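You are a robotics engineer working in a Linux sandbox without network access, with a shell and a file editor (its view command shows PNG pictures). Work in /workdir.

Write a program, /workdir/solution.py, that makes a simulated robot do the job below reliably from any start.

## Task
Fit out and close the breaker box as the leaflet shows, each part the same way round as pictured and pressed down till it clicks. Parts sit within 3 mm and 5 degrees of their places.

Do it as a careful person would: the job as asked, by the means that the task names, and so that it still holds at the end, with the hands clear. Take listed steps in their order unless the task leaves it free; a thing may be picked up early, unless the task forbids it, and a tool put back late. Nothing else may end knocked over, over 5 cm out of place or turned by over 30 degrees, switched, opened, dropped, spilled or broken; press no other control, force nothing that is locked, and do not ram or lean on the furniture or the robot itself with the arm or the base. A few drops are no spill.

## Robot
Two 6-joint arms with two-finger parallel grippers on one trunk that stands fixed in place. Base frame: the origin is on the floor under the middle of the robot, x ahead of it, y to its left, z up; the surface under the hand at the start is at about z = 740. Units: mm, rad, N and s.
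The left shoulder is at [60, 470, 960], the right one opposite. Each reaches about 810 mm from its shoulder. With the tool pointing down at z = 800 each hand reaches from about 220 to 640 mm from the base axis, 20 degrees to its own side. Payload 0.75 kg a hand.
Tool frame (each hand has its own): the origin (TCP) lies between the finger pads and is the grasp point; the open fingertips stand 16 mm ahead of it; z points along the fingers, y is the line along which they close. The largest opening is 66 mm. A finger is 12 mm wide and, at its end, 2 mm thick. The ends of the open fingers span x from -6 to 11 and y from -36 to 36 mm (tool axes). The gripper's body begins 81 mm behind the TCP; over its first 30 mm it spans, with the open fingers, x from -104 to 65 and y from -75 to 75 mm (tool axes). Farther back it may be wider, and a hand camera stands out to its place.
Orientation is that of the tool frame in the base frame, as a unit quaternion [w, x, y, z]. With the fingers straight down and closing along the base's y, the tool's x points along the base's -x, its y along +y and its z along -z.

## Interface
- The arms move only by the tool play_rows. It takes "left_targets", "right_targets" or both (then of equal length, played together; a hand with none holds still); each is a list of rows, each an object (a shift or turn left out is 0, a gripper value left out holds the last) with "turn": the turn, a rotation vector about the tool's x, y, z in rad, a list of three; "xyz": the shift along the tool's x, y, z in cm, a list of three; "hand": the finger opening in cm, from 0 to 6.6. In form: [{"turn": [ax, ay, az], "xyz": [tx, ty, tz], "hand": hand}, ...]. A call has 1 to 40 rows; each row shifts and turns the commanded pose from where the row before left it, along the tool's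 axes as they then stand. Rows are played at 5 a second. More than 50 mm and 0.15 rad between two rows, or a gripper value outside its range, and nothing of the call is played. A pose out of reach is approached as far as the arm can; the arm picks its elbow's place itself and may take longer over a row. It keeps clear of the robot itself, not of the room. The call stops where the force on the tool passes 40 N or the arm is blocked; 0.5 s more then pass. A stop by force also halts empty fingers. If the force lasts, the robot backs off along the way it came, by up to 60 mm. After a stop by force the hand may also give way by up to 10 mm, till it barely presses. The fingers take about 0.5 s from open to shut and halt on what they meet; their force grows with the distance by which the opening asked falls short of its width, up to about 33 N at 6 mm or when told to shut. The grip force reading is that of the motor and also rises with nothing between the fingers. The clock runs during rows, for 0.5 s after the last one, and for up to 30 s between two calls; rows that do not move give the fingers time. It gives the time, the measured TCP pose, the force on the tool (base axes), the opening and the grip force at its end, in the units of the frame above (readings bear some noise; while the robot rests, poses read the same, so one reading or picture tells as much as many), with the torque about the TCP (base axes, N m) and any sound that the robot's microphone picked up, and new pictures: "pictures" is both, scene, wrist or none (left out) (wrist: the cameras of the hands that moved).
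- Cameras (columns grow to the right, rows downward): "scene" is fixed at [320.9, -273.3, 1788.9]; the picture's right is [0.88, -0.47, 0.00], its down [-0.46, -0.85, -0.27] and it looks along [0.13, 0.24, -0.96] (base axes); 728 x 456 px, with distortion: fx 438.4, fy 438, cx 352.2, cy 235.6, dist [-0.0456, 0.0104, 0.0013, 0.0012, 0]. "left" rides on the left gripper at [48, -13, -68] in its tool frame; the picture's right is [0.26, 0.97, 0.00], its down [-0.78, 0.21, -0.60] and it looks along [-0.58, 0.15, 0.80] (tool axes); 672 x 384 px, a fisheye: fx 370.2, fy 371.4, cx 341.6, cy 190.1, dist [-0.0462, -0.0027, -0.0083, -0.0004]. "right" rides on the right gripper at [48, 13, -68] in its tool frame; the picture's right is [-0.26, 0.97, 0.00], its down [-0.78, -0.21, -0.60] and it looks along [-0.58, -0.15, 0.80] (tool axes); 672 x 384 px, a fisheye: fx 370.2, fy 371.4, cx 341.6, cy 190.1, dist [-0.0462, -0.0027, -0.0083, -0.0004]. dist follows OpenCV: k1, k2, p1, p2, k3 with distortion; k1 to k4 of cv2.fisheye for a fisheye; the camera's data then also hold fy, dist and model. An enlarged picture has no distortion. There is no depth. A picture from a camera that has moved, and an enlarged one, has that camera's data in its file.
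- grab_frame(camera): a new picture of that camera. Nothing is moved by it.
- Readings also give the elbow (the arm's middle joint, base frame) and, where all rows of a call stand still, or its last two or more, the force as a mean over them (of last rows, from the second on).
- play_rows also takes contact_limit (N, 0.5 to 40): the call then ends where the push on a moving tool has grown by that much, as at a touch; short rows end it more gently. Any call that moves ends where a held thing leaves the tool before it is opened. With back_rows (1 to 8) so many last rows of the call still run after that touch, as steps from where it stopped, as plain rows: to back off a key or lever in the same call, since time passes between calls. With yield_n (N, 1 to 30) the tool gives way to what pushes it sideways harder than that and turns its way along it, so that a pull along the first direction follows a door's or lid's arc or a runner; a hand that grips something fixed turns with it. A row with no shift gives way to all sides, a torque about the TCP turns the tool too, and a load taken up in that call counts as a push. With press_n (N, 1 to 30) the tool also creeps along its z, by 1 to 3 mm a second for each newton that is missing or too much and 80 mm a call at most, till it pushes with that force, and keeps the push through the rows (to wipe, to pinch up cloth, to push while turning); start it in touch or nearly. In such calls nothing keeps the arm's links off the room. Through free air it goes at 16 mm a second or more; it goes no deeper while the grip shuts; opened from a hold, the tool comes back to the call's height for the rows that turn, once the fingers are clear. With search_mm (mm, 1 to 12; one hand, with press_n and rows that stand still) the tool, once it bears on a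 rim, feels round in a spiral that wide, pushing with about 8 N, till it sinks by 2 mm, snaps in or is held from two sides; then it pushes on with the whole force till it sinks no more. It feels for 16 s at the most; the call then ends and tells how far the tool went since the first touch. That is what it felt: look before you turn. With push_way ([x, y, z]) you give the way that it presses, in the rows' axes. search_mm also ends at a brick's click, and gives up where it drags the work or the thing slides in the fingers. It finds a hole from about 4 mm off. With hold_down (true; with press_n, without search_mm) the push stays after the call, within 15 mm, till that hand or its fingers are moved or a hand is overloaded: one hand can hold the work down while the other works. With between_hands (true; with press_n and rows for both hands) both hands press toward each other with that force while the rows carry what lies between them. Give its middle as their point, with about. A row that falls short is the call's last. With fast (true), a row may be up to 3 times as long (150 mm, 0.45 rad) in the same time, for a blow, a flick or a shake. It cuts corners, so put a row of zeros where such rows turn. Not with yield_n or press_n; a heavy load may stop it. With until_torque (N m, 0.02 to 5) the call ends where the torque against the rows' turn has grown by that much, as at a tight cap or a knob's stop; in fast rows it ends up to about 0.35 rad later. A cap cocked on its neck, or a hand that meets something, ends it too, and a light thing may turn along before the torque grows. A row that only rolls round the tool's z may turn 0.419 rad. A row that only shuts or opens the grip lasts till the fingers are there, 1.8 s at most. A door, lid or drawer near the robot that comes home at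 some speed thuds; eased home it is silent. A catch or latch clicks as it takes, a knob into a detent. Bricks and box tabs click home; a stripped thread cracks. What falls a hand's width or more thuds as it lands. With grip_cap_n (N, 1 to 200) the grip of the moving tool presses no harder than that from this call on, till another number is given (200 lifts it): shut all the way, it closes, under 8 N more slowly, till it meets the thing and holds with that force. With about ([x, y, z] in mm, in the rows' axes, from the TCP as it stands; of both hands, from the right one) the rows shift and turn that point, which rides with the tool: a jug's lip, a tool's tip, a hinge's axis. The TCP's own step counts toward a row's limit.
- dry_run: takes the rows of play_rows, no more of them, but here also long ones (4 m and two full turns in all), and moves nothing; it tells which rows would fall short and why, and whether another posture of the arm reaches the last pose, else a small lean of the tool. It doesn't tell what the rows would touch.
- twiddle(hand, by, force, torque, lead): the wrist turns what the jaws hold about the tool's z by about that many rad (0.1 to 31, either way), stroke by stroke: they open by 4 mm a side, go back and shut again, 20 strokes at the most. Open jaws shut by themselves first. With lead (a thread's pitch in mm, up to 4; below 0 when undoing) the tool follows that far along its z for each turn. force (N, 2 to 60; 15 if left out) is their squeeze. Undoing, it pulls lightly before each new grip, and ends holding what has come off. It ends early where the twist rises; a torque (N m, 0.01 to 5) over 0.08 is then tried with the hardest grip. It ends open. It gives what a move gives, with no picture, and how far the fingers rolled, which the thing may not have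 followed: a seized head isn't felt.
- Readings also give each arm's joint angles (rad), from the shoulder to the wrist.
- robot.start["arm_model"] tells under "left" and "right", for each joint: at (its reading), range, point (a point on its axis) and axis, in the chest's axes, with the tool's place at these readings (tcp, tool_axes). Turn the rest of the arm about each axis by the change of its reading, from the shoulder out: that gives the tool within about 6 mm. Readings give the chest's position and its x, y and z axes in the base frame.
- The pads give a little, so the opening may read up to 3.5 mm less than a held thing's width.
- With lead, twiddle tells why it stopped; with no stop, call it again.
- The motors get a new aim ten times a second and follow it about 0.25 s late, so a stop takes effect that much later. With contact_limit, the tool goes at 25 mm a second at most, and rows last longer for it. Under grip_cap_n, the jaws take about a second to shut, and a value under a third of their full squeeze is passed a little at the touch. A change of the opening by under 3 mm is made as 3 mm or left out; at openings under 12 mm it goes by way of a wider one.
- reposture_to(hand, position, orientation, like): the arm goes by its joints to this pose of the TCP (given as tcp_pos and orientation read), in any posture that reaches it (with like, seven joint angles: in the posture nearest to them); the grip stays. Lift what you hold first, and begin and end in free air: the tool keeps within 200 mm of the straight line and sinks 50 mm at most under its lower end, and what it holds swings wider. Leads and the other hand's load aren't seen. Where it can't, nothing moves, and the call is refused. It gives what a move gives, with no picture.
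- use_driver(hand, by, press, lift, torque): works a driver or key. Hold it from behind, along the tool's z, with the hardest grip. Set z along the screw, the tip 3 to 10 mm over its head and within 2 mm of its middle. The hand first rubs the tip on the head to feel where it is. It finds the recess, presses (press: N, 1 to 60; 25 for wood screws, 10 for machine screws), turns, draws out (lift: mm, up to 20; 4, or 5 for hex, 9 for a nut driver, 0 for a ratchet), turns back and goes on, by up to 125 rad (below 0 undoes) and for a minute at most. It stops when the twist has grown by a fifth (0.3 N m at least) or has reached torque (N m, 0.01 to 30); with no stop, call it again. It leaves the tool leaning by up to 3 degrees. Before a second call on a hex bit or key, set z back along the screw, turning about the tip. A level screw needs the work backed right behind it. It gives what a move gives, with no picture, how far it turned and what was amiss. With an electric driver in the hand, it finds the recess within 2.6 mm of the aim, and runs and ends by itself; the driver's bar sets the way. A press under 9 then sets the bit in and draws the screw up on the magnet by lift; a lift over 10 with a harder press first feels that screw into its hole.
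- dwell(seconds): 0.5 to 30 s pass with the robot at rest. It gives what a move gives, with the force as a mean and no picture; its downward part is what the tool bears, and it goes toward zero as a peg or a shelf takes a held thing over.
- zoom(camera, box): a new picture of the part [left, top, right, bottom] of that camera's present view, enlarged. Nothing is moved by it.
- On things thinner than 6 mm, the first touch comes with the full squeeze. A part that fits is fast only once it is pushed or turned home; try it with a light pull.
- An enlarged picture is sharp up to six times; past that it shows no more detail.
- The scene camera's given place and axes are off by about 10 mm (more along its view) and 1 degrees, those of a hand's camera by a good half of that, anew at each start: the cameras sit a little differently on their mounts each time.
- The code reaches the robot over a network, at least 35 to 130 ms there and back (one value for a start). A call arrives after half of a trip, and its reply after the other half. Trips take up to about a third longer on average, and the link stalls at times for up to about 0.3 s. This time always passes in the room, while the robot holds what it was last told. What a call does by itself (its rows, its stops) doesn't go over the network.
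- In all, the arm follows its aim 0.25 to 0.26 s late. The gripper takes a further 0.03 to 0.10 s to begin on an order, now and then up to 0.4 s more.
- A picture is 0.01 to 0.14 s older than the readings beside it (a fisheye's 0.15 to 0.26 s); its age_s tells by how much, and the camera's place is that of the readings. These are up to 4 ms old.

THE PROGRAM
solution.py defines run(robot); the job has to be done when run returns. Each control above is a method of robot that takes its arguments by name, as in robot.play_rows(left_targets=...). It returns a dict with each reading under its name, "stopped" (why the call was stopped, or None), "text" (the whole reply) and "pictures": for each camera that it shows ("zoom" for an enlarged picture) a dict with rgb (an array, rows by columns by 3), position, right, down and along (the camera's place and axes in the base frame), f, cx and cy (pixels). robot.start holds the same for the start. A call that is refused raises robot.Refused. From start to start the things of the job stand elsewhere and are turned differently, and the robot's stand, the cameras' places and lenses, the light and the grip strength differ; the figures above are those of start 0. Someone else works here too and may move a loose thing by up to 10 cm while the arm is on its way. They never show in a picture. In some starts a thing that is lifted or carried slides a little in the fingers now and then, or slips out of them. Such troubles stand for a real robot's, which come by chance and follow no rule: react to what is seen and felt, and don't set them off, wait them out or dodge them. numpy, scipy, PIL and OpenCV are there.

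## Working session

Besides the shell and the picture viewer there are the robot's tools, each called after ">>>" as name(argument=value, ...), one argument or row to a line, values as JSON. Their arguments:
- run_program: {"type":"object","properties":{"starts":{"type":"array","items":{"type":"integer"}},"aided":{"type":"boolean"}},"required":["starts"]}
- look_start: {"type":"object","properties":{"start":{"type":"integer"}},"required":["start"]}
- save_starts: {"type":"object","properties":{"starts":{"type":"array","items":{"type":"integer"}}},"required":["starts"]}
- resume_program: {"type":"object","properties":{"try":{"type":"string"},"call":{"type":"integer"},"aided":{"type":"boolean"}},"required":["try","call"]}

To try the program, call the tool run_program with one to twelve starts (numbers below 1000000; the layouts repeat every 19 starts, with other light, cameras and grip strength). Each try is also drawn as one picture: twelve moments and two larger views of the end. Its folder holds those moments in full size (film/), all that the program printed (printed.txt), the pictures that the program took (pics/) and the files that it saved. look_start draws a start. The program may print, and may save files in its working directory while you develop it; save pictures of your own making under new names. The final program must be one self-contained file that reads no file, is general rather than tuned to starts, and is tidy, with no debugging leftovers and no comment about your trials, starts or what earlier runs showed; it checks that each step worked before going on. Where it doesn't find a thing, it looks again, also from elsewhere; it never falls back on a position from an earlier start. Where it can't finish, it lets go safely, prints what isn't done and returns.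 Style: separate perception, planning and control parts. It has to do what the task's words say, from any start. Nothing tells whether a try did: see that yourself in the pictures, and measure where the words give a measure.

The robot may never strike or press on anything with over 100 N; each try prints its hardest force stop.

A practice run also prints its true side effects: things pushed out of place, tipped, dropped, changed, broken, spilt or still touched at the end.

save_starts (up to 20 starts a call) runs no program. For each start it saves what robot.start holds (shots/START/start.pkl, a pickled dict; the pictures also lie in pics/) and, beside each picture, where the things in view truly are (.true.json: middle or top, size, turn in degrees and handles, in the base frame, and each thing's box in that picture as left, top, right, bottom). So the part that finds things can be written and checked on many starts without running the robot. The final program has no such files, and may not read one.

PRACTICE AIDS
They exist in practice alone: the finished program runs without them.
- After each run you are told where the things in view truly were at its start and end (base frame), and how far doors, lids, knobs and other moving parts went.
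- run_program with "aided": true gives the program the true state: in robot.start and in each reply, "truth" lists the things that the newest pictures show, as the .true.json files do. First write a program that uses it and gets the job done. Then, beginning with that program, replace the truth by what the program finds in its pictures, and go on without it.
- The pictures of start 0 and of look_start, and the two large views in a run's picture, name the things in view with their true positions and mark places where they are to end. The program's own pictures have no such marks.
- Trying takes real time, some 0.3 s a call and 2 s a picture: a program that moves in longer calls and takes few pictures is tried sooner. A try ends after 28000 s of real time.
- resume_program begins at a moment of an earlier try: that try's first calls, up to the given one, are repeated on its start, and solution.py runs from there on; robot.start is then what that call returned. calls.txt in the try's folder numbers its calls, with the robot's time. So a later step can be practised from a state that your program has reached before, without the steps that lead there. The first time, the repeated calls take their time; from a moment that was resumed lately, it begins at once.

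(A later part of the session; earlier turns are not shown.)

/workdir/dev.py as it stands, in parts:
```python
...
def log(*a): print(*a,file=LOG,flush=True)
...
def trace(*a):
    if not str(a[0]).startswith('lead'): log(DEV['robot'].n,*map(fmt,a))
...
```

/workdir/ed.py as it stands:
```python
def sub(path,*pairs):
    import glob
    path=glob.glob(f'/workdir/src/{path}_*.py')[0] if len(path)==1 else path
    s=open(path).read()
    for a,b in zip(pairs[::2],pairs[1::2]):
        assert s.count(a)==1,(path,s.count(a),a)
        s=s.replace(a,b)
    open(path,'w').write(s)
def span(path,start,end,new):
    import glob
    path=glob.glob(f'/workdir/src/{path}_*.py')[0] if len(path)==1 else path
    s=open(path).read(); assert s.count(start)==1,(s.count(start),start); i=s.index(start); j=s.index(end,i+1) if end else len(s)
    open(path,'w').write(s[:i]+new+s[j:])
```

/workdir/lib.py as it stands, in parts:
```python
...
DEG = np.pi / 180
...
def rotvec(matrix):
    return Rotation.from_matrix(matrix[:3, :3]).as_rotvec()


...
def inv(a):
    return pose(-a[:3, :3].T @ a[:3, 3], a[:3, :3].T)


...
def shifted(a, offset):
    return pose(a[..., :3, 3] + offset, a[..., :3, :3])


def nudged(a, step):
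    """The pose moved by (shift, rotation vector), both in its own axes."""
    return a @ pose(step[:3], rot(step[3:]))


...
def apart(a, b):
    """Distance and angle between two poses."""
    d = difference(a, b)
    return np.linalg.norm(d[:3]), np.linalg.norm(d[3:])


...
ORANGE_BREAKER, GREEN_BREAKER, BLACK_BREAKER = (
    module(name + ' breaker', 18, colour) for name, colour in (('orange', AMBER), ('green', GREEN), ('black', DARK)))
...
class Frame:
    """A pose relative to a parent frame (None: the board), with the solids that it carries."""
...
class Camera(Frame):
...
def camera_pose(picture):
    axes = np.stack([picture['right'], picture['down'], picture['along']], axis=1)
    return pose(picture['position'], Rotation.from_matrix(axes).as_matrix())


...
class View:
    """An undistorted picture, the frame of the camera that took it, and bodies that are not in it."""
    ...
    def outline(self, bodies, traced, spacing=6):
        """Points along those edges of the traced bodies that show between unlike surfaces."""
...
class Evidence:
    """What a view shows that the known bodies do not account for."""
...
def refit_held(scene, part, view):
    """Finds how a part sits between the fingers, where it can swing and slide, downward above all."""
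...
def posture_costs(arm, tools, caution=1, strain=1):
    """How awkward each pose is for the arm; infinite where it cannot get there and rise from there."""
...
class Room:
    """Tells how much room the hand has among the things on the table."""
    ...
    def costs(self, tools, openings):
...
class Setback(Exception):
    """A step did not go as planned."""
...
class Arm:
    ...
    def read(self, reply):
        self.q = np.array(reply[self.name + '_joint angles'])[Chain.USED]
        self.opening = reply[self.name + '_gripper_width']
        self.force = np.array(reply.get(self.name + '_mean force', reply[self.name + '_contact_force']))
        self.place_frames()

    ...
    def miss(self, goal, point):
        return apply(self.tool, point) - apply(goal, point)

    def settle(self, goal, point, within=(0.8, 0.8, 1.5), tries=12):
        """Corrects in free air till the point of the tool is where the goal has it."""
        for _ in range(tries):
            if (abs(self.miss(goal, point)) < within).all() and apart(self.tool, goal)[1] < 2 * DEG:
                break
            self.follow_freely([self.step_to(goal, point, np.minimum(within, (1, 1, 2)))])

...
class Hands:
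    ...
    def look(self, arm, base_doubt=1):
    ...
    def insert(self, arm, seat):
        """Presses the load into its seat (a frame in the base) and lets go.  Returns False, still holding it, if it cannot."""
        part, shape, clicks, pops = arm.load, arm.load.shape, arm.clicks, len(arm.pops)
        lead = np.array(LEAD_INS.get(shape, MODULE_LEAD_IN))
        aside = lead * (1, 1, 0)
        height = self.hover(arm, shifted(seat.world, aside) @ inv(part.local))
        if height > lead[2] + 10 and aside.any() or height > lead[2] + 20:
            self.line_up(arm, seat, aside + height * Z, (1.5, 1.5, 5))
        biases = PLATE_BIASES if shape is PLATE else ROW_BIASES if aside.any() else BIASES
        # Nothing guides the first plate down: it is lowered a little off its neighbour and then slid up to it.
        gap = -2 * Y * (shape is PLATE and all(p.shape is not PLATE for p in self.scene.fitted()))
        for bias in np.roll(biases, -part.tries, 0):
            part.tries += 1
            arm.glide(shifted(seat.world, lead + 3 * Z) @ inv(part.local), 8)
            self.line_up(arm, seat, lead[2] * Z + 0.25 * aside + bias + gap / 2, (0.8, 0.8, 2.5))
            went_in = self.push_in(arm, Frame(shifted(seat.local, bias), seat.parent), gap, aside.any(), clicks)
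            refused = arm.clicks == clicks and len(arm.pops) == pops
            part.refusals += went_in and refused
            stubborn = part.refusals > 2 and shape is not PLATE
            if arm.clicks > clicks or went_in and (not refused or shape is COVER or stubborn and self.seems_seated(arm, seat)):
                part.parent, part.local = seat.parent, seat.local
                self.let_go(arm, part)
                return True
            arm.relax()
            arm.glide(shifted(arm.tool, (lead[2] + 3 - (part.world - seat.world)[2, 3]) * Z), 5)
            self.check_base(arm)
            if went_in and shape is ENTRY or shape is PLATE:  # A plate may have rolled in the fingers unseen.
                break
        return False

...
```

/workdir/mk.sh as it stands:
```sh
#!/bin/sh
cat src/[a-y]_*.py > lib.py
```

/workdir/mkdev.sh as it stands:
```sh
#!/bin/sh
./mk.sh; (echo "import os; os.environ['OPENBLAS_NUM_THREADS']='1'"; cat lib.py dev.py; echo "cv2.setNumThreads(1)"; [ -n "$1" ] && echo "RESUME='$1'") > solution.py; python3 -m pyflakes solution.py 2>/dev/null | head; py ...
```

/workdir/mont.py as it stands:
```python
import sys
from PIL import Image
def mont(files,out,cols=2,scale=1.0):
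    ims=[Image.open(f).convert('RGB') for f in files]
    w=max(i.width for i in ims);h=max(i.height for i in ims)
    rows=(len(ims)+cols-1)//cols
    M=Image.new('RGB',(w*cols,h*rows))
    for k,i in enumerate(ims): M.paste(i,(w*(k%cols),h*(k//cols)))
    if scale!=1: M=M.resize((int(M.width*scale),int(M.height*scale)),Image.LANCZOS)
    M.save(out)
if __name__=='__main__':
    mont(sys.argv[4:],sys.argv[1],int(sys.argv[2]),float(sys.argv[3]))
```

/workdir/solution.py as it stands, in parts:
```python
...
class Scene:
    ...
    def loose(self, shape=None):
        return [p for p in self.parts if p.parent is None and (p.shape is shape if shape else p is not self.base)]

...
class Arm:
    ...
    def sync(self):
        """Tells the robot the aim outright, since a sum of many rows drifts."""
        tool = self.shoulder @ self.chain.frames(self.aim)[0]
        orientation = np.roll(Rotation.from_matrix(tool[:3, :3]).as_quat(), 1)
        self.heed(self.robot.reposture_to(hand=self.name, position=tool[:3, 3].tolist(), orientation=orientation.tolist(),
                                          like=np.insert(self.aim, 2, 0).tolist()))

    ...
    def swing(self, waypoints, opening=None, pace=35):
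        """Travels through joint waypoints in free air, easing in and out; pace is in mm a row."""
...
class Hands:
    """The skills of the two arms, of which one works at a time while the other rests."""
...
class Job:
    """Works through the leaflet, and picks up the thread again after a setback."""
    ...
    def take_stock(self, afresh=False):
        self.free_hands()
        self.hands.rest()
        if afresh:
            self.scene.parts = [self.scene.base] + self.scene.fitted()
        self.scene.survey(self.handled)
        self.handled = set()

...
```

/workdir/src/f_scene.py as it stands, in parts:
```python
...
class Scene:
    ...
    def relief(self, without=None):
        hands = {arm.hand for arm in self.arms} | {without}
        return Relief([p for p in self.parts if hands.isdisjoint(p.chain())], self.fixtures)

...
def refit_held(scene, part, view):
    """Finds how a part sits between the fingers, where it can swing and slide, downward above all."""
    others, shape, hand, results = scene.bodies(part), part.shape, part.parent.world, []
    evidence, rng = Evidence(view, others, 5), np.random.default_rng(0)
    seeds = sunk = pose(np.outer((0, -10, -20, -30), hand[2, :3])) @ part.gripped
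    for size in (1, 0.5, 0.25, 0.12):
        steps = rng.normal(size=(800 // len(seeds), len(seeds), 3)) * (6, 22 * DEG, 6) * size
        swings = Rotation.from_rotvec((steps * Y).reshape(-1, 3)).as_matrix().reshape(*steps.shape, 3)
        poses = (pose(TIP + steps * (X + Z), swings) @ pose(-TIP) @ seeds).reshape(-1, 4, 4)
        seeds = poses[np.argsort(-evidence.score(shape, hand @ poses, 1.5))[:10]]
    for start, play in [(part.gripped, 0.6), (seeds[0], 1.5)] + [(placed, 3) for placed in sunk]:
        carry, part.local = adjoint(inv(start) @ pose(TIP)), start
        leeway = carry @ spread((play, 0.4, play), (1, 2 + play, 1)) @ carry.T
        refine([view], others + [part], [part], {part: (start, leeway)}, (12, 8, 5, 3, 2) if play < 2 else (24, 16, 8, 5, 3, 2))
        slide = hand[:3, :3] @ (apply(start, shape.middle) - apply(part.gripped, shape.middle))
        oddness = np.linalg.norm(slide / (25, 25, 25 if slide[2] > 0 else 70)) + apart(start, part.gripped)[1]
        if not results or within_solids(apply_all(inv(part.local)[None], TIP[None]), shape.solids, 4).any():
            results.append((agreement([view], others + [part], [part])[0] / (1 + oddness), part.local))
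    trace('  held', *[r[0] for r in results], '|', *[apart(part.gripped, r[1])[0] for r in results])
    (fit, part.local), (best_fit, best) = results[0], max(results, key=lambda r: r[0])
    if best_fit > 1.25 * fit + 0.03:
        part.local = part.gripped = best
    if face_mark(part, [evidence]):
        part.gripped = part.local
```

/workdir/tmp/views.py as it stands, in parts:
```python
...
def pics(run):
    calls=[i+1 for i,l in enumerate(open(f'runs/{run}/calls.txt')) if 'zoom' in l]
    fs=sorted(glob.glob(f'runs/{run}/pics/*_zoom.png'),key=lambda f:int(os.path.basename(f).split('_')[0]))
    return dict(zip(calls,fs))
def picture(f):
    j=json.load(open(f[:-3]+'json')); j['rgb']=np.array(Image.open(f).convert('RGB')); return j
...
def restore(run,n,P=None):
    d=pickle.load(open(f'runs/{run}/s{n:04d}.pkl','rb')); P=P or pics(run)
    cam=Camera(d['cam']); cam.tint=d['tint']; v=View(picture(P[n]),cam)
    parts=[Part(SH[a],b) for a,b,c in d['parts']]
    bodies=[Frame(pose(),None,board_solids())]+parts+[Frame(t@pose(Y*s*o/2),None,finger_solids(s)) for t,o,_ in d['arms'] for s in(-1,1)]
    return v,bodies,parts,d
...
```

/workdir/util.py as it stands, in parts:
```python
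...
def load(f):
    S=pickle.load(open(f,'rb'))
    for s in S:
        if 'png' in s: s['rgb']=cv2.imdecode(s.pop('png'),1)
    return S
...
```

>>> run_program(
  starts=[277],
  aided=true,
)

```text
start 277: the program ran to its end; ended at 1799 s after 1127 calls; force stops 1, the hardest at 40 N; side effects: none; picture: runs/059_start277/film.png
truly, at the start (base frame, mm): neutral bar middle [480.0, -185.0, 763.0], turned -90.0 degrees; earth bar middle [472.0, -238.0, 754.0], turned -177.0 degrees; cable entry middle [401.0, -36.0, 755.0], turned -86.0 degrees; cable entry middle [409.0, -153.0, 755.0], turned 166.0 degrees; red-lever main switch middle [615.0, 365.0, 783.0], turned -90.0 degrees; blue-lever safety switch middle [701.0, 363.0, 766.0], turned -6.0 degrees; orange-lever breaker middle [475.0, 300.0, 783.0], turned -90.0 degrees; black-lever breaker middle [475.0, 400.0, 783.0], turned -90.0 degrees; black-lever breaker middle [475.0, 250.0, 783.0], turned -90.0 degrees; green-lever breaker middle [475.0, 350.0, 783.0], turned -90.0 degrees; green-lever breaker middle [475.0, 200.0, 783.0], turned -90.0 degrees; comb busbar middle [428.0, 20.0, 763.0], turned -90.0 degrees; front cover middle [610.0, -260.0, 778.0], turned -90.0 degrees; blanking plate middle [418.0, -305.0, 754.0], turned -90.0 degrees; blanking plate middle [440.0, -372.0, 754.0], turned -9.0 degrees; breaker box board middle [540.0, 20.0, 748.0], turned -90.0 degrees
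truly, at the end (base frame, mm): neutral bar middle [654.0, 67.0, 766.0], turned -91.0 degrees; earth bar middle [654.0, -29.0, 766.0], turned 90.0 degrees; cable entry middle [520.0, -41.0, 763.0], turned -90.0 degrees; cable entry middle [520.0, 79.0, 763.0], turned 90.0 degrees; red-lever main switch middle [596.0, 100.0, 790.0], turned -90.0 degrees; blue-lever safety switch middle [596.0, 64.0, 789.0], turned -90.0 degrees; orange-lever breaker middle [596.0, 37.0, 789.0], turned -90.0 degrees; black-lever breaker middle [596.0, 1.0, 790.0], turned -91.0 degrees; black-lever breaker middle [596.0, 19.0, 790.0], turned -91.0 degrees; green-lever breaker middle [597.0, -35.0, 789.0], turned -91.0 degrees; green-lever breaker middle [596.0, -17.0, 789.0], turned -91.0 degrees; comb busbar middle [561.0, 10.0, 799.0], turned -89.0 degrees; front cover middle [596.0, 19.0, 802.0], turned -90.0 degrees; blanking plate middle [596.0, -71.0, 820.0], turned 90.0 degrees; blanking plate middle [596.0, -53.0, 820.0], turned -90.0 degrees; brown carton left bottom flap middle [433.0, -875.0, 748.0], turned to 0.0 degrees (shut 90.0, open 0.0)
truly, parts that move: brown carton left bottom flap turns from 90 (shut) to 0 (open) degrees: 0 at the start, 0 to 0 on the way, 0 at the end
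The breaker box is fitted out and closed.
```

```bash
cd /workdir && grep -E "=====" runs/059_start277/log.txt | cut -c1-70 | sed -n 6,9p; grep -E "carrying <orange" runs/059_start277/log.txt | cut -c1-120; cat > tmp/r277.py <<'E'
exec(open('tmp/views.py').read())
import lib
class Sc:
    def __init__(s,b): s.b=b
    def bodies(s,part=None): return [b for b in s.b if b is not part]
run='059_start277'; P=pics(run)
ns=[int(l.split()[0]) for l in open(f'runs/{run}/log.txt') if 'carrying <orange' in l]
n=ns[-1]; c0=camera_pose(picture(P[n])); print(n,c0[:3,3],c0[:3,2])
rng=np.random.default_rng(1)
for f in ('567','575'):
  turns=[]; pic=picture(f'runs/058_start277/pics/{f}_zoom.png'); move=inv(c0)@camera_pose(pic)
  for k in range(30):
    v,bodies,parts,d=restore(run,n,P)
    i=[k for k,a in enumerate(d['arms']) if a[2]][0]; T=d['arms'][i][0]
    C=nudged(d['cam']@move,rng.normal(size=6)*[1,1,1,.01,.01,.01]); G=C@inv(d['cam'])
    cam=Camera(C); cam.tint=d['tint']; v=View(pic,cam)
    for b in bodies[-4:][2*i:2*i+2]: b.local=G@b.local
    p=[p for p in parts if p.shape is ORANGE_BREAKER][0]; w=p.world; p.parent=Frame(G@T); p.local=p.gripped=nudged(inv(T)@w,rng.normal(size=6)*[.5,1,1,.02,0,0]); before=p.local
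    lib.trace=lambda *a:0
    c=len(v.outline(bodies,[p],6))
    refit_held(Sc(bodies),p,v); turns.append((c,round(apart(before,p.local)[1]/DEG)))
  print(f,turns)
E
python3 - < tmp/r277.py
```

```text
480 ===== t=754 real=797 cpu=47 mem=255 safety switch
597 ===== t=907 real=979 cpu=53 mem=255 orange breaker
663 ===== t=996 real=1091 cpu=57 mem=255 black breaker
723 ===== t=1106 real=1211 cpu=61 mem=255 black breaker
612   carrying <orange  [-65. 280.  66.] t1/0 err [-0.1  0.1  0.3] dy0> v612
616   carrying <orange  [-125.  137.   44.] t1/1 err [0.5 0.  0.4] dy-0> v616
637   carrying <orange  [-123.  138.   64.] t1/0 err [-0.  1.  0.] dy-0> v637
642   carrying <orange  [-12.  16. 116.] t3/3 err [0.1 0.7 0.1] dy-0> v642
647   carrying <orange  [-12.  15.  55.] t3/3 err [-0.2 -1.5  1.2] dy-0> v647
647 [524.3 132.8 831.3] [ 0.1  -0.99  0.1 ]
567 [(29, 0), (16, 0), (0, 0), (0, 11), (30, 0), (20, 1), (19, 0), (29, 1), (18, 0), (26, 0), (0, 0), (19, 0), (13, 0), (17, 0), (17, 0), (22, 1), (0, 0), (16, 0), (17, 0), (2, 1), (23, 0), (0, 3), (0, 12), (24, 0), (14, 0), (18, 0), (15, 0), (0, 8), (24, 1), (24, 0)]
575 [(0, 0), (0, 0), (0, 0), (0, 0), (0, 0), (0, 0), (0, 0), (0, 0), (0, 0), (0, 0), (0, 0), (0, 87), (0, 0), (0, 0), (0, 0), (0, 0), (0, 0), (0, 0), (0, 0), (0, 0), (0, 0), (0, 84), (0, 0), (0, 0), (0, 0), (0, 0), (0, 0), (0, 0), (0, 0), (0, 0)]
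```

```bash
cd /workdir && cat ed.py && grep -n "def line_up" -A18 src/i_skills.py && grep -n "def seems_seated" -A34 src/i_skills.py && grep -n "def look(" -A14 src/i_skills.py
```

```text
def sub(path,*pairs):
    import glob
    path=glob.glob(f'/workdir/src/{path}_*.py')[0] if len(path)==1 else path
    s=open(path).read()
    for a,b in zip(pairs[::2],pairs[1::2]):
        assert s.count(a)==1,(path,s.count(a),a)
        s=s.replace(a,b)
    open(path,'w').write(s)
def span(path,start,end,new):
    import glob
    path=glob.glob(f'/workdir/src/{path}_*.py')[0] if len(path)==1 else path
    s=open(path).read(); assert s.count(start)==1,(s.count(start),start); i=s.index(start); j=s.index(end,i+1) if end else len(s)
    open(path,'w').write(s[:i]+new+s[j:])
196:    def line_up(self, arm, place, offset, within):
197-        """Holds the load at an offset from a place (a frame), as seen by the hand's camera."""
198-        for _ in range(3):
199-            goal = shifted(place.world, offset) @ inv(arm.load.local)
200-            arm.settle(goal, arm.load.local[:3, 3], np.maximum(within, (2, 2, 3)), 4)
201-            self.look(arm)
202-            before, goal = goal, shifted(place.world, offset) @ inv(arm.load.local)
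203-            shift, turn = apart(before, goal)
204-            if shift < 3 or turn > 60 * DEG:
205-                break
206-        if turn > 60 * DEG or not np.isfinite(posture_costs(arm, place.world @ inv(arm.load.local), 0.3)):
207-            raise Setback(f'the {arm.load.shape.name} has turned in the fingers')
208-        arm.settle(goal, arm.load.local[:3, 3], within, 8)
209-        trace('lined up', arm.miss(goal, arm.load.local[:3, 3]))
210-
211-    def set_down(self, arm, place):
212-        part = arm.load
213-        height = self.hover(arm, place @ inv(part.local))
214-        self.line_up(arm, Frame(place), height * Z, (0.6, 0.6, 3) if part.shape is BUSBAR else (2, 2, 4))
224:    def seems_seated(self, arm, seat):
225-        self.look(arm)
226-        middle = pose(arm.load.shape.middle)
227-        error = difference(seat.world @ middle, arm.load.world @ middle)
228-        trace('  seated?', error / np.r_[1, 1, 1, DEG, DEG, DEG])
229-        return (abs(error) < (1.3, 1.8, 3, 6 * DEG, 4 * DEG, 4 * DEG)).all()
230-
231-    def check_base(self, arm):
232-        """Looks where the base is, which slides easily when a part rubs on it."""
233-        self.scene.find_base()
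234-        self.look(arm, 2)
235-
236-    def push_in(self, arm, seat, gap, in_row, clicks):
237-        """Lowers the load a gap off a seat, slides it up to that and presses.  Returns whether it went in."""
238-        part = arm.load
239-        goal, point = seat.world @ inv(part.local), part.local[:3, 3]
240-        circled = arm.work_in(shifted(goal, gap), point)
241-        if arm.miss(goal, point)[2] > 4:
242-            return False
243-        if arm.clicks == clicks and in_row and (circled or gap.any()):
244-            if circled:  # A part stays where it clicks, and the busbar needs a row without gaps.
245-                self.check_base(arm)
246-                goal, point = seat.world @ inv(part.local), part.local[:3, 3]
247-                trace('  re-aimed', arm.miss(goal, point), rotvec(goal @ inv(arm.tool)) / DEG)
248-            arm.slide(goal, point)
249-        arm.press(goal, point, FIRST_PUSHES.get(part.shape, 30) + 4 * min(part.refusals, 2), clicks)
250-        if arm.clicks <= clicks and arm.miss(goal, point)[2] < -arm.DEEPEST:
251-            raise Setback(f'the {part.shape.name} gave way in the fingers')
252-        return True
253-
254-    def insert(self, arm, seat):
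255-        """Presses the load into its seat (a frame in the base) and lets go.  Returns False, still holding it, if it cannot."""
256-        part, shape, clicks, pops = arm.load, arm.load.shape, arm.clicks, len(arm.pops)
257-        lead = np.array(LEAD_INS.get(shape, MODULE_LEAD_IN))
258-        aside = lead * (1, 1, 0)
13:    def look(self, arm, base_doubt=1):
14-        arm.send([arm.aim])
15-        view = glance(self.scene, arm, base_doubt)
16-        if arm.load:
17-            if arm.opening < 3:
18-                raise Setback(f'the {arm.load.shape.name} slipped out')
19-            refit_held(self.scene, arm.load, view)
20-            if arm.load.shape is BUSBAR:
21-                check_way_round(self.scene, arm.load, view)
22-            trace('  carrying', arm.load, view)
23-        return view
24-
25-    def travel(self, arm, goal, opening=None, lowest=30):
26-        up, down = Room(self.scene.relief()).route(arm, goal, arm.opening if opening is None else opening, lowest)
27-        if opening is not None and len(up) > 1:
```

```bash
cd /workdir && python3 - <<'E'
from ed import *
sub('f',"""    evidence, rng = Evidence(view, others, 5), np.random.default_rng(0)
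    seeds = sunk""","""    fingers = [body for body in others if body.parent is part.parent]
    if len(view.outline(others + [part], [part], 6)) < 0.3 * len(view.outline(fingers + [part], [part], 6)):
        return  # Something else hides it, so the view tells nothing about it.
    evidence, rng = Evidence(view, others, 5), np.random.default_rng(0)
    seeds = sunk""")
span('i',"    def line_up(self","        arm.settle(goal, arm.load.local[:3, 3], within, 8)",'''    def check_hold(self, arm, place):
        """Sees that the load, as it now sits in the fingers, can still be brought to a place (a frame)."""
        goal = place.world @ inv(arm.load.local)
        turn = apart(arm.tool, goal)[1]
        cramped = turn > 12 * DEG and np.isinf(Room(self.scene.relief()).costs(goal[None], arm.opening)).any()
        trace('  TURNED', turn / DEG, cramped) if turn > 12 * DEG else 0
        if turn > 60 * DEG or cramped or np.isinf(posture_costs(arm, goal, 0.3)):
            raise Setback(f'the {arm.load.shape.name} has turned in the fingers')

    def line_up(self, arm, place, offset, within):
        """Holds the load at an offset from a place (a frame), as seen by the hand's camera."""
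        for _ in range(3):
            goal = shifted(place.world, offset) @ inv(arm.load.local)
            arm.settle(goal, arm.load.local[:3, 3], np.maximum(within, (2, 2, 3)), 4)
            self.look(arm)
            self.check_hold(arm, place)
            before, goal = goal, shifted(place.world, offset) @ inv(arm.load.local)
            if apart(before, goal)[0] < 3:
                break
''')
sub('i',"""                trace('  re-aimed', arm.miss(goal, point), rotvec(goal @ inv(arm.tool)) / DEG)
""","""                trace('  re-aimed', arm.miss(goal, point), rotvec(goal @ inv(arm.tool)) / DEG)
                shift, turn = apart(arm.tool, goal)
                if shift > 15 or turn > 12 * DEG:
                    return False
""","""            part.tries += 1
""","""            part.tries += 1
            self.check_hold(arm, seat)
""")
E
grep -c "turned in the fingers" runs/0[345]*/log.txt | grep -v ":0"; python3 - <<'E'
import ast
s=open('/workdir/src/f_scene.py').read(); t=ast.parse(s)
for n in ast.walk(t):
    if isinstance(n,ast.FunctionDef) and n.name in('relief','survey','discover','discover_best','relocate','dismiss','missing','loose','strays'):
        print(ast.get_source_segment(s,n),'\n')
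print([n.name for n in ast.walk(t) if isinstance(n,ast.FunctionDef)])
E
```

```text
def loose(self, shape=None):
        return [p for p in self.parts if p.parent is None and (p.shape is shape if shape else p is not self.base)] 

def relief(self, without=None):
        hands = {arm.hand for arm in self.arms} | {without}
        return Relief([p for p in self.parts if hands.isdisjoint(p.chain())], self.fixtures) 

def missing(self, shape):
        return sum(s is shape for s, _ in LEAFLET) + (shape is BASE) - sum(p.shape is shape for p in self.parts) 

def discover(self, view):
        """Looks in a view for the parts that are not accounted for."""
        for shape in 2 * LARGEST_FIRST:
            for material in dict.fromkeys((shape.mark, shape.material)):
                if self.missing(shape):
                    self.parts += self.look_for(shape, material, view, self.missing(shape)) 

def discover_best(self, views):
        """The same in several views.  A shadow may pass for a part, so only the best finds count."""
        known, finds = len(self.parts), []
        for view in views:
            self.discover(view)
            trace('  search', view, *[(p, p.fit) for p in self.parts[known:]])
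            finds += self.parts[known:]
            del self.parts[known:]
        for part in sorted(finds, key=lambda p: -p.fit):
            if self.missing(part.shape) and not part.rivals(self.parts[known:]):
                self.parts.append(part) 

def strays(self, view):
        """The lying parts that a view does not show where they were."""
        bodies = self.bodies()
        evidence, result = Evidence(view, bodies, 2), []
        for part in self.loose():
            cells = cv2.erode(np.uint8(evidence.owners == bodies.index(part)), disc(0.8)) > 0
            cells &= cv2.dilate(np.uint8(evidence.materials == OTHER), disc(6)) == 0
            wrong = (evidence.explained[cells] < 0.15).sum() / (cells.sum() + 6)
            trace('    stray?', part.shape.name, cells.sum(), wrong) if wrong > 0.2 else 0
            if wrong > (0.25 if part.shape is COVER else 0.45):
                result.append(part)
        return result 

def dismiss(self, part):
        """Forgets a part that is not there, or no longer, and notes the place so as not to be misled again."""
        self.parts.remove(part)
        self.phantoms.append(part.middle) 

def relocate(self, part, views):
        before, margin, others = part.local, part.margin, self.bodies(part)
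        fit = locate(part, views, others, self.relief(part).without_ridges(), np.array([before] * 5))[0]
        found = fit > 0.13 and agreement(views[:1], others + [part], [part], 4)[0] > 0.2
        part.local, part.margin = (part.shape.nearest(part.local, before), part.margin) if found else (before, margin)
        return found 

def survey(self, doubtful=()):
        """Finds the parts that are missing or have moved; the doubtful ones get a close look."""
        view = self.mosaic()
        if self.follow_board(view):
            doubtful = self.loose()
        self.find_base()
        for part in [p for p in self.loose() if p in doubtful] + [p for p in self.strays(view) if p not in doubtful]:
            if not self.confirm(part):
                self.parts.remove(part)
        self.discover(view)
        self.map_surroundings(view)
        trace('survey', view, *self.loose())
        return view 

['find_fingers', 'glance', 'check_way_round', 'refit_held', '__init__', 'robot_pose', 'loose', 'fitted', 'part_in', 'bodies', 'relief', 'zoom', 'find_board', 'follow_board', 'find_base', 'mosaic', 'missing', 'discover', 'discover_best', 'look_for', 'strays', 'overview', 'confirm', 'dismiss', 'relocate', 'survey', 'map_surroundings']
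```

```bash
cd /workdir
./mk.sh && sed -i 's/for b in bodies\[-4:\]\[2\*i:2\*i+2\]: b.local=G@b.local/H=Frame(G@T)\n    for b in bodies[-4:][2*i:2*i+2]: b.local=inv(T)@b.local; b.parent=H/; s/p.parent=Frame(G@T);/p.parent=H;/' tmp/r277.py && python3 - < tmp/r277.py | cut -c1-330
./mkdev.sh 059_start277/job597.pkl && cat > tmp/hook277.py <<'E'
real_work=Job.work
def work(s):
    for a in s.scene.arms: a.read(s.robot.start); a.aim=a.q; a.sync()
    s.handled=set(s.scene.loose()); s.take_stock()
    real_work(s)
Job.work=work
Job.ATTEMPTS=5
E
cat tmp/hook277.py >> solution.py; sed -n 555,560p runs/058_start277/calls.txt
```

```text
647 [524.3 132.8 831.3] [ 0.1  -0.99  0.1 ]
567 [(29, 0), (16, 0), (0, 0), (0, 0), (30, 0), (20, 0), (19, 0), (29, 0), (18, 0), (26, 0), (0, 0), (19, 0), (13, 0), (17, 0), (17, 0), (22, 0), (0, 0), (16, 0), (17, 0), (2, 0), (23, 0), (0, 0), (0, 0), (24, 0), (14, 0), (18, 0), (15, 0), (0, 0), (24, 0), (24, 0)]
575 [(0, 0), (0, 0), (0, 0), (0, 0), (0, 0), (0, 0), (0, 0), (0, 0), (0, 0), (0, 0), (0, 0), (0, 0), (0, 0), (0, 0), (0, 0), (0, 0), (0, 0), (0, 0), (0, 0), (0, 0), (0, 0), (0, 0), (0, 0), (0, 0), (0, 0), (0, 0), (0, 0), (0, 0), (0, 0), (0, 0)]
555 844.3 s play_rows
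556 845.3 s play_rows
557 853.0 s play_rows
558 853.8 s reposture_to
559 853.9 s zoom
560 853.9 s zoom
```

>>> resume_program(
  try="058_start277",
  call=558,
  aided=true,
)

```text
start 277: the program ran to its end; ended at 1753 s after 927 calls; force stops 0; side effects: none; picture: runs/060_start277/film.png
truly, at the start (base frame, mm): neutral bar middle [480.0, -185.0, 763.0], turned -90.0 degrees; earth bar middle [472.0, -238.0, 754.0], turned -177.0 degrees; cable entry middle [401.0, -36.0, 755.0], turned -86.0 degrees; cable entry middle [409.0, -153.0, 755.0], turned 166.0 degrees; red-lever main switch middle [615.0, 365.0, 783.0], turned -90.0 degrees; blue-lever safety switch middle [701.0, 363.0, 766.0], turned -6.0 degrees; orange-lever breaker middle [475.0, 300.0, 783.0], turned -90.0 degrees; black-lever breaker middle [475.0, 400.0, 783.0], turned -90.0 degrees; black-lever breaker middle [475.0, 250.0, 783.0], turned -90.0 degrees; green-lever breaker middle [475.0, 350.0, 783.0], turned -90.0 degrees; green-lever breaker middle [475.0, 200.0, 783.0], turned -90.0 degrees; comb busbar middle [428.0, 20.0, 763.0], turned -90.0 degrees; front cover middle [610.0, -260.0, 778.0], turned -90.0 degrees; blanking plate middle [418.0, -305.0, 754.0], turned -90.0 degrees; blanking plate middle [440.0, -372.0, 754.0], turned -9.0 degrees; breaker box board middle [540.0, 20.0, 748.0], turned -90.0 degrees
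truly, at the end (base frame, mm): neutral bar middle [586.0, 68.0, 767.0], turned -90.0 degrees; earth bar middle [586.0, -28.0, 767.0], turned 90.0 degrees; cable entry middle [451.0, -40.0, 770.0], turned -90.0 degrees; cable entry middle [451.0, 80.0, 770.0], turned 90.0 degrees; red-lever main switch middle [529.0, 101.0, 793.0], turned -89.0 degrees; blue-lever safety switch middle [529.0, 66.0, 793.0], turned -89.0 degrees; orange-lever breaker middle [529.0, 38.0, 793.0], turned -90.0 degrees; black-lever breaker middle [529.0, 20.0, 793.0], turned -90.0 degrees; black-lever breaker middle [417.0, 228.0, 769.0], turned -85.0 degrees; green-lever breaker middle [473.0, 376.0, 765.0], turned -96.0 degrees; green-lever breaker middle [453.0, 178.0, 770.0], turned -85.0 degrees; comb busbar middle [428.0, 20.0, 763.0], turned -90.0 degrees; front cover middle [610.0, -260.0, 778.0], turned -90.0 degrees; blanking plate middle [418.0, -305.0, 754.0], turned -90.0 degrees; blanking plate middle [440.0, -372.0, 754.0], turned -9.0 degrees; breaker box base middle [528.0, 20.0, 770.0], turned -90.0 degrees
truly, parts that move: brown carton left bottom flap turns from 90 (shut) to 0 (open) degrees: 0 at the start, 0 to 0 on the way, 0 at the end
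Setback: the black breaker is not where it was
Setback: the black breaker is not where it was
Setback: the black breaker is not where it was
Setback: the black breaker is not where it was
Setback: the black breaker is not where it was
Setback: the black breaker is not where it was
Setback: the black breaker is not where it was
Setback: the black breaker is not where it was
Setback: no black breaker is to be seen
CRASH
```

```bash
cd /workdir && cp -r src bak/src060
tail -3 runs/060_start277/log.txt | cut -c1-200; grep -E "survey|SETBACK|=====|put |nudge " runs/060_start277/log.txt | sed -E 's/ +/ /g; s/\[ /[/g; s/ \]/]/g; s/\.([] ])/\1/g; s/<(cover|busbar|blankin)[^>]*>//g' | cut -c1-330 | head -40
```

```text
<run_path>.Setback: too many setbacks

END {'reposture_to': array([36. , 21.3]), 'zoom': array([617. , 418.7]), 'play_rows': array([274. , 623.9])}
645 survey v645     <orange [110 296 9] t83/82 err [1.2 0.6 -4.1]> <green b [-66 358 9] t91/69 err [0.7 4.7 -13.1]> <black b [-65 412 14] t110/110 err [0 -2.8 4.2]> <green b [-67 348 31] t77/69 err [-0.3 -4.7 8.6]> <black b [-123 211 9] t89/60 err [-0.3 1.7 -15]>
645 ===== t=855 real=937 cpu=13 mem=212 orange breaker
687 put False [15 279 0] [0 0 1]
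712 put True [-14.4 16.9 9] [-0.1 0 1]
739 ===== t=1000 real=1124 cpu=18 mem=214 black breaker
746 SETBACK the black breaker is not where it was 
765 survey v765     <green b [-66 358 9] t91/70 err [0.7 4.7 -13.1]> <black b [-65 412 14] t110/110 err [0 -2.8 4.2]> <green b [-67 348 31] t77/70 err [-0.3 -4.7 8.6]> <black b [-123 208 10] t91/69 err [-0.4 0.9 -11.2]>
772 SETBACK the black breaker is not where it was 
795 survey v795     <green b [-66 358 9] t91/70 err [0.7 4.7 -13.1]> <black b [-65 412 14] t110/110 err [0 -2.8 4.2]> <green b [-67 348 31] t77/70 err [-0.3 -4.7 8.6]> <black b [-85 161 9] t90/69 err [37.8 -46.1 -12.1]>
802 SETBACK the black breaker is not where it was 
825 survey v825     <green b [-66 358 9] t91/70 err [0.7 4.7 -13.1]> <black b [-65 412 14] t110/110 err [0 -2.8 4.2]> <green b [-67 348 31] t77/70 err [-0.3 -4.7 8.6]> <black b [-85 161 9] t90/69 err [37.8 -46.1 -12.1]>
832 SETBACK the black breaker is not where it was 
882 survey v882  <green b [-66 356 12] t91/70 err [0.6 3.3 -9.9]> <black b [-66 410 23] t107/110 err [-0.6 -4.9 12.9]>    <green b [-68 345 37] t78/70 err [-0.8 -7.6 15]>
1047 put False [96.4 311 8.9] [0 -1 0]
1073 put False [-75.4 -155.5 8.9] [0 -1 0]
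1101 put True [-14.4 -0.3 9] [-0.1 0 1]
1133 ===== t=1433 real=1703 cpu=99 mem=217 black breaker
1153 survey v1153  <green b [-66 356 12] t91/90 err [0.6 0.3 -4.9]>    <green b [-68 345 37] t78/90 err [-0.8 -10.6 20]> <black b [-123 208 9] t91/69 err [-0.4 0.2 -11.5]>
1159 SETBACK the black breaker is not where it was 
1178 survey v1178  <green b [-66 356 12] t91/90 err [0.6 0.3 -4.9]>    <green b [-68 345 37] t78/90 err [-0.8 -10.6 20]> <black b [-123 208 9] t91/69 err [-0.4 0.2 -11.5]>
1185 SETBACK the black breaker is not where it was 
1204 survey v1204  <green b [-66 356 12] t91/90 err [0.6 0.3 -4.9]>    <green b [-68 345 37] t78/90 err [-0.8 -10.6 20]> <black b [-86 161 9] t91/69 err [37 -46.9 -11.7]>
1211 SETBACK the black breaker is not where it was 
1234 survey v1234  <green b [-66 356 12] t91/90 err [0.6 0.3 -4.9]>    <green b [-68 345 37] t78/90 err [-0.8 -10.6 20]> <black b [-86 161 9] t91/69 err [37.4 -47 -12.1]>
1241 SETBACK the black breaker is not where it was 
1290 survey v1290  <green b [-66 358 10] t89/90 err [0.7 2.1 -7.2]>   
1328 survey v1328  <green b [-66 358 10] t89/90 err [0.7 2.1 -7.2]>   
1524 SETBACK no black breaker is to be seen 
```

```bash
cd /workdir && ls runs/060_start277/v07[34]*.jpg runs/060_start277/v08[0-4]*.jpg | xargs -n1 basename | tr '\n' ' '; python3 - <<'E'
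exec(open('tmp/views.py').read())
from mont import mont
P=pics('060_start277'); print(list(P)[:3],len(P))
print(open('runs/060_start277/calls.txt').readline())
E
python3 - <<'E'
import ast
for f,names in (('src/e_search.py',('lay_down','search','best_fit','settle_fit')),('src/f_scene.py',('look_for','confirm'))):
    s=open('/workdir/'+f).read(); t=ast.parse(s)
    for n in ast.walk(t):
        if isinstance(n,ast.FunctionDef) and n.name in names+('without_ridges',): print(ast.get_source_segment(s,n),'\n')
E
```

```text
v0741.jpg v0746.jpg v0802.jpg v0817.jpg v0825.jpg v0827.jpg v0832.jpg v0847.jpg [7, 8, 9] 617
1 8.6 s play_rows

def lay_down(shape, poses, heights):
    """The poses lowered onto the relief, and how far (rad) the part could still tip from each."""
    x, y, z = apply_all(poses, shape.skin)
    air = z - heights.ravel()[Relief.cells(x, y)]
    drop = air.min(1, keepdims=True)
    air, x, y = air - drop + 0.3, x - x.mean(1, keepdims=True), y - y.mean(1, keepdims=True)
    hinges = np.float32(unit(poses[:, :2, :3].transpose(2, 0, 1) + 1e-6)).transpose(0, 2, 1)[..., None]
    slopes = [(c * y - s * x) / air for c, s in (*hinges, (0, 1), (1, 0))]
    prop = np.min([np.minimum(s.max(1), -s.min(1)) for s in slopes], axis=0)
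    return shifted(poses, -drop * Z), np.arctan2(1, np.maximum(prop, 1)) 

def search(shape, evidences, heights, seeds, shift, flat_rounds=0, pivot=None):
    """Lets each seed pose climb to a better score; returns the best few, the best first."""
    rng, pivot = np.random.default_rng(0), shape.middle if pivot is None else pivot
    for stage in range(flat_rounds + 6):
        brood, shrink = np.clip(800 // len(seeds), 8, 60), 0.72 ** stage
        poses = np.repeat(seeds, brood, 0)
        steps = rng.normal(size=(len(poses), 6)) * [shift, shift, 0, 7 * DEG, 7 * DEG, 12 * DEG] * shrink
        steps[::1 if stage < flat_rounds else 2, 3:5] = steps[::brood] = 0
        poses = pose(poses[:, :3] @ np.r_[pivot, 1] + steps[:, :3],
                     Rotation.from_rotvec(steps[:, 3:]).as_matrix() @ poses[:, :3, :3]) @ pose(-pivot)
        poses, tipping = lay_down(shape, poses, heights)
        scores = np.mean([e.score(shape, poses, 1.5 if stage < 3 else 0.6) for e in evidences], 0)
        scores -= 0.4 * tipping + 0.4 * shape.oddness(poses)
        best = scores.reshape(-1, brood).argmax(1) + brood * np.arange(len(seeds))
        seeds = poses[best[np.argsort(-scores[best])[:max(len(seeds) * 3 // 5, 10)]]]
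    return seeds 

def best_fit(part, evidences, others, heights, seeds, shift):
    """The likeliest rest of a part that some seed poses lead to: its score, how well its edges fit, and its pose."""
    shape, views, results = part.shape, [e.view for e in evidences], []
    starts = unlike_poses(shape, search(shape, evidences, heights, seeds, shift), 6 if shape.radius < 40 else 3)
    for start in starts + [lay_down(shape, shape.upright(starts[0])[None], heights)[0][0]] * (shape is PLATE):
        part.local = start
        refine(views, others + [part], [part], {part: (start, part.leeway((2, 2, 0.6), (3, 3, 5)))}, spacing=4)
        edges = agreement(views, others + [part], [part], 4)[0]
        gain = np.mean([e.colour_score(shape, part.local[None])[0] for e in evidences])
        odd = 1.2 * lay_down(shape, start[None], heights)[1] + 0.5 * shape.oddness(part.local[None])
        trace('lead   cand', part.local[2, :3], gain, edges, odd)
        results.append((gain + 3 * edges - odd[0], edges, part.local))
    return max(results, key=lambda r: r[0]) 

def without_ridges(self):
        return cv2.morphologyEx(self.heights, cv2.MORPH_OPEN, disc(2)) 

def look_for(self, shape, material, view, count):
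        heights, evidence, finds = self.relief().without_ridges(), Evidence(view, self.bodies(), 2), []
        ambiguous = any(self.missing(other) for other in LARGEST_FIRST if other is not shape and other.radius == shape.radius)
        guesses = [guess_poses(shape, material, evidence, heights, pixel)
                   for pixel in evidence.leads(shape, material, count + 3)] + guess_stands(shape, evidence)
        for score, seeds in sorted(guesses, key=lambda guess: -guess[0]):
            trace('lead', shape.name, seeds[0][:3, 3].round(), score)
            if score < 0.4 or sum(p.fit > 0.12 + 0.2 * score for p in finds) >= count:
                break
            part = Part(shape, seeds[0])
            part.close_up = self.zoom(part.middle - shape.radius, part.middle + shape.radius * (X + Y))
            views = [View(part.close_up, self.camera)] if part.close_up else []
            views += [view] if view.camera.parent or not views else []
            fit, mark = locate(part, views, self.bodies(), heights, seeds)
            fit *= near_board(part.middle) * (mark > 0.3 or not ambiguous)
            fit *= 0.5 if apply(part.world, shape.corners)[:, 2].min() > 30 and abs(part.middle[1]) > 130 else 1
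            misled = sum(np.linalg.norm(part.middle - at) < 20 for at in self.phantoms)
            part.local, part.fit = max(part.local @ shape.twins, key=lambda placed: placed[2, 2]), fit / 2 ** misled
            if fit > 0.17 and misled < 2 and all(part.fit > p.fit for p in part.rivals(finds)):
                finds = [p for p in finds if p not in part.rivals(finds)] + [part]
        return sorted(finds, key=lambda p: -p.fit)[:count] 

def confirm(self, part):
        """Fits a lying part to a new close-up.  Returns whether it may be there: one that is hidden may."""
        part.close_up = self.zoom(part.middle - part.shape.radius, part.middle + part.shape.radius * (X + Y))
        if part.close_up:
            view = View(part.close_up, self.camera)
            if Evidence(view, self.bodies(part)).support(part)[0] > 0.45:
                return self.relocate(part, [view])
        part.close_up = None
        return True 
```

```bash
cd /workdir && python3 - <<'E'
exec(open('tmp/views.py').read())
from mont import mont
run='060_start277'
calls=[i+1 for i,l in enumerate(open(f'runs/{run}/calls.txt')) if 'zoom' in l and i+1>558]
fs=sorted(glob.glob(f'runs/{run}/pics/*_zoom.png'),key=lambda f:int(os.path.basename(f).split('_')[0]))
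P={c-558+597:f for c,f in zip(calls,fs)}; print(len(calls),len(fs))
pickle.dump(P,open('tmp/P060.pkl','wb'))
hand=[(n,np.round(json.load(open(f[:-3]+'json'))['position'])) for n,f in P.items() if 882<n<1047 and json.load(open(f[:-3]+'json'))['position'][2]<1500]
print([(n,p.tolist()) for n,p in hand])
n=[n for n,p in hand if p[1]>300][-2]
mont([P[746],P[n]],'tmp/m.png',2,0.75)
E
```

```text
617 617
[(886, [530.0, 359.0, 1042.0]), (905, [486.0, 228.0, 1042.0]), (924, [427.0, 133.0, 1037.0]), (943, [365.0, 72.0, 1042.0]), (962, [364.0, 311.0, 1044.0]), (983, [526.0, -320.0, 1040.0]), (986, [473.0, -194.0, 1042.0]), (993, [413.0, -109.0, 1041.0]), (1000, [350.0, -45.0, 1040.0]), (1021, [364.0, -267.0, 1040.0]), (1031, [465.0, 489.0, 883.0]), (1036, [481.0, 394.0, 906.0])]
```

View /workdir/tmp/m.png

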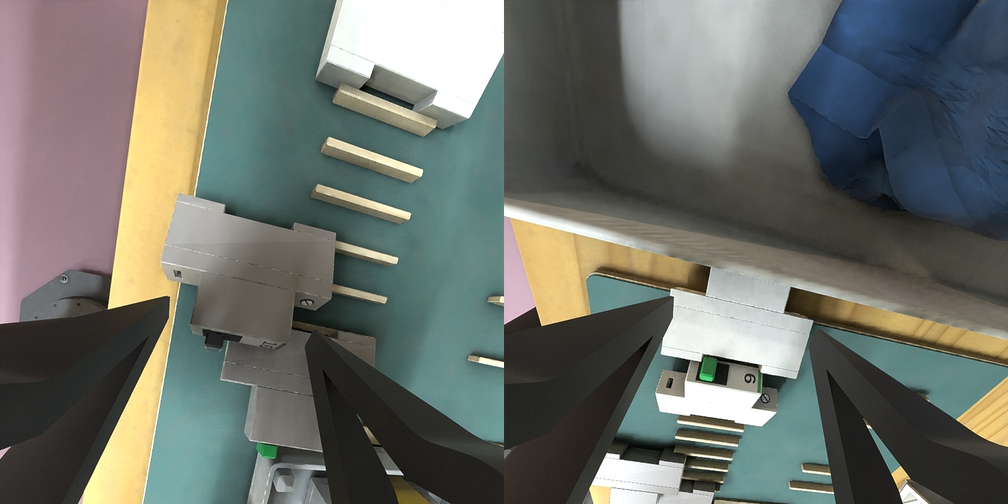

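```bash
cd /workdir; python3 - <<'E'
import ast
s=open('/workdir/src/e_search.py').read(); t=ast.parse(s)
for n in ast.walk(t):
    if isinstance(n,ast.FunctionDef) and n.name in ('locate','unlike_poses','rivals','leeway','support','score'): print(ast.get_source_segment(s,n),'\n')
E
grep -n "CELL =\|CELL, " src/*.py | head -3; grep -n "fixtures" src/f_scene.py
```

```text
def unlike_poses(shape, poses, count):
    kept = []
    for candidate in poses:
        gaps = [apart(k, shape.nearest(candidate, k)) for k in kept]
        if all(shift > 2 or turn > 6 * DEG for shift, turn in gaps):
            kept.append(candidate)
    return kept[:count] 

def locate(part, views, others, heights, seeds):
    """Fits a lying part to the views, starting from the seed poses.

    Returns how well it fits, and how well its mark does.
    """
    shape, evidences = part.shape, [Evidence(view, others) for view in views]
    if shape.radius < 40:
        rolls = [rot(a * DEG * np.eye(3)[np.argmax(shape.high - shape.low)]) for a in range(30, 360, 30)]
        seeds = np.concatenate([seeds[:5], seeds[0] @ pose(shape.middle, rolls) @ pose(-shape.middle)])
    _, edges, part.local = best_fit(part, evidences, others, heights, seeds, 3.5)
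    part.reversal = BUSBAR_WAYS[1]
    if shape is BUSBAR and part.local[2, 2] < 0.7:  # Aslant on one face, it looks much as it does flat on the other.
        scores, fits, ways = zip(*[best_fit(part, evidences, others, heights, way @ BUSBAR_ROLLS, 2)
                                   for way in part.local @ BUSBAR_WAYS])
        edges = fits[int(part.weigh(ways, (scores[0] - scores[1]) * len(views) / 3))]
    if shape is PLATE and part.local[2, 2] > np.cos(8 * DEG):
        (level,), (tipping,) = lay_down(shape, shape.upright(part.local)[None], heights)
        if tipping < 0.1 and apart(level, part.local)[0] < 2.5:
            part.local = level
    face_mark(part, evidences)
    shown, mark, body, surround = np.array([e.support(part) for e in evidences]).T
    trace('  fit', shown, mark, body, surround, edges)
    if shown.max() < 0.15:
        return 0, 0
    return edges * np.sqrt(body[shown >= 0.15].min()) * (0.2 + 0.8 * surround.max()), mark.max() 

def score(self, shape, poses, blur=0.6):
        return self.colour_score(shape, poses, blur) + self.edge_score(shape, poses, blur) 

def support(self, part):
        """The share of the part that shows, and how well its mark, its body and all round it fit in colour."""
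        placed, shape = self.view.placed([part]), part.shape
        hit, depth, facing = self.view.cast(placed, self.grid.reshape(-1, 2))
        shows = (hit >= 0) & (depth < self.depth.ravel() + 6)
        if not shows.any():
            return 0, 0, 0, 0
        materials, pixels = np.array([p[1].material for p in placed])[hit[shows]], self.grid.reshape(-1, 2)[shows]
        weight = np.where(facing[shows] @ self.view.camera.world[2, :3] < 0.5, 0.3, 1)
        like = self.view.likeness(materials, pixels)
        groups = [weight * (materials == m) for m in (shape.mark, shape.material)]
        inner, outer = (cv2.dilate(np.uint8(hit >= 0).reshape(self.depth.shape), disc(r)) for r in (3, 6))
        outline = cv2.convexHull(np.float32(self.view.project(apply(part.world, shape.corners))))
        return (min(shows.sum() * self.step ** 2 / cv2.contourArea(outline), 1),
                *[(w @ like + 0.2) / (w.sum() + 0.6) for w in groups],
                (self.explained * (outer - inner)).sum() / ((outer - inner).sum() + 1)) 

def rivals(self, finds):
        """Those of some other finds that claim the same place."""
        return [p for p in finds if np.linalg.norm(p.middle - self.middle) < 0.6 * min(p.shape.radius, self.shape.radius)] 

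def leeway(self, shift, turn):
        """Covariance of the part's pose from deviations about its middle, along the board's axes."""
        carry = adjoint(inv(self.world) @ pose(self.middle))
        return carry @ spread(shift, turn) @ carry.T 

src/e_search.py:10:    CELL, LOW, SIZE = 1.5, np.array([-420, -660]), (560, 880)
19:        self.fixtures = Relief([self.board]).heights
40:        return Relief([p for p in self.parts if hands.isdisjoint(p.chain())], self.fixtures)
236:        self.fixtures = Relief([self.board], np.float32(heights)).heights
```

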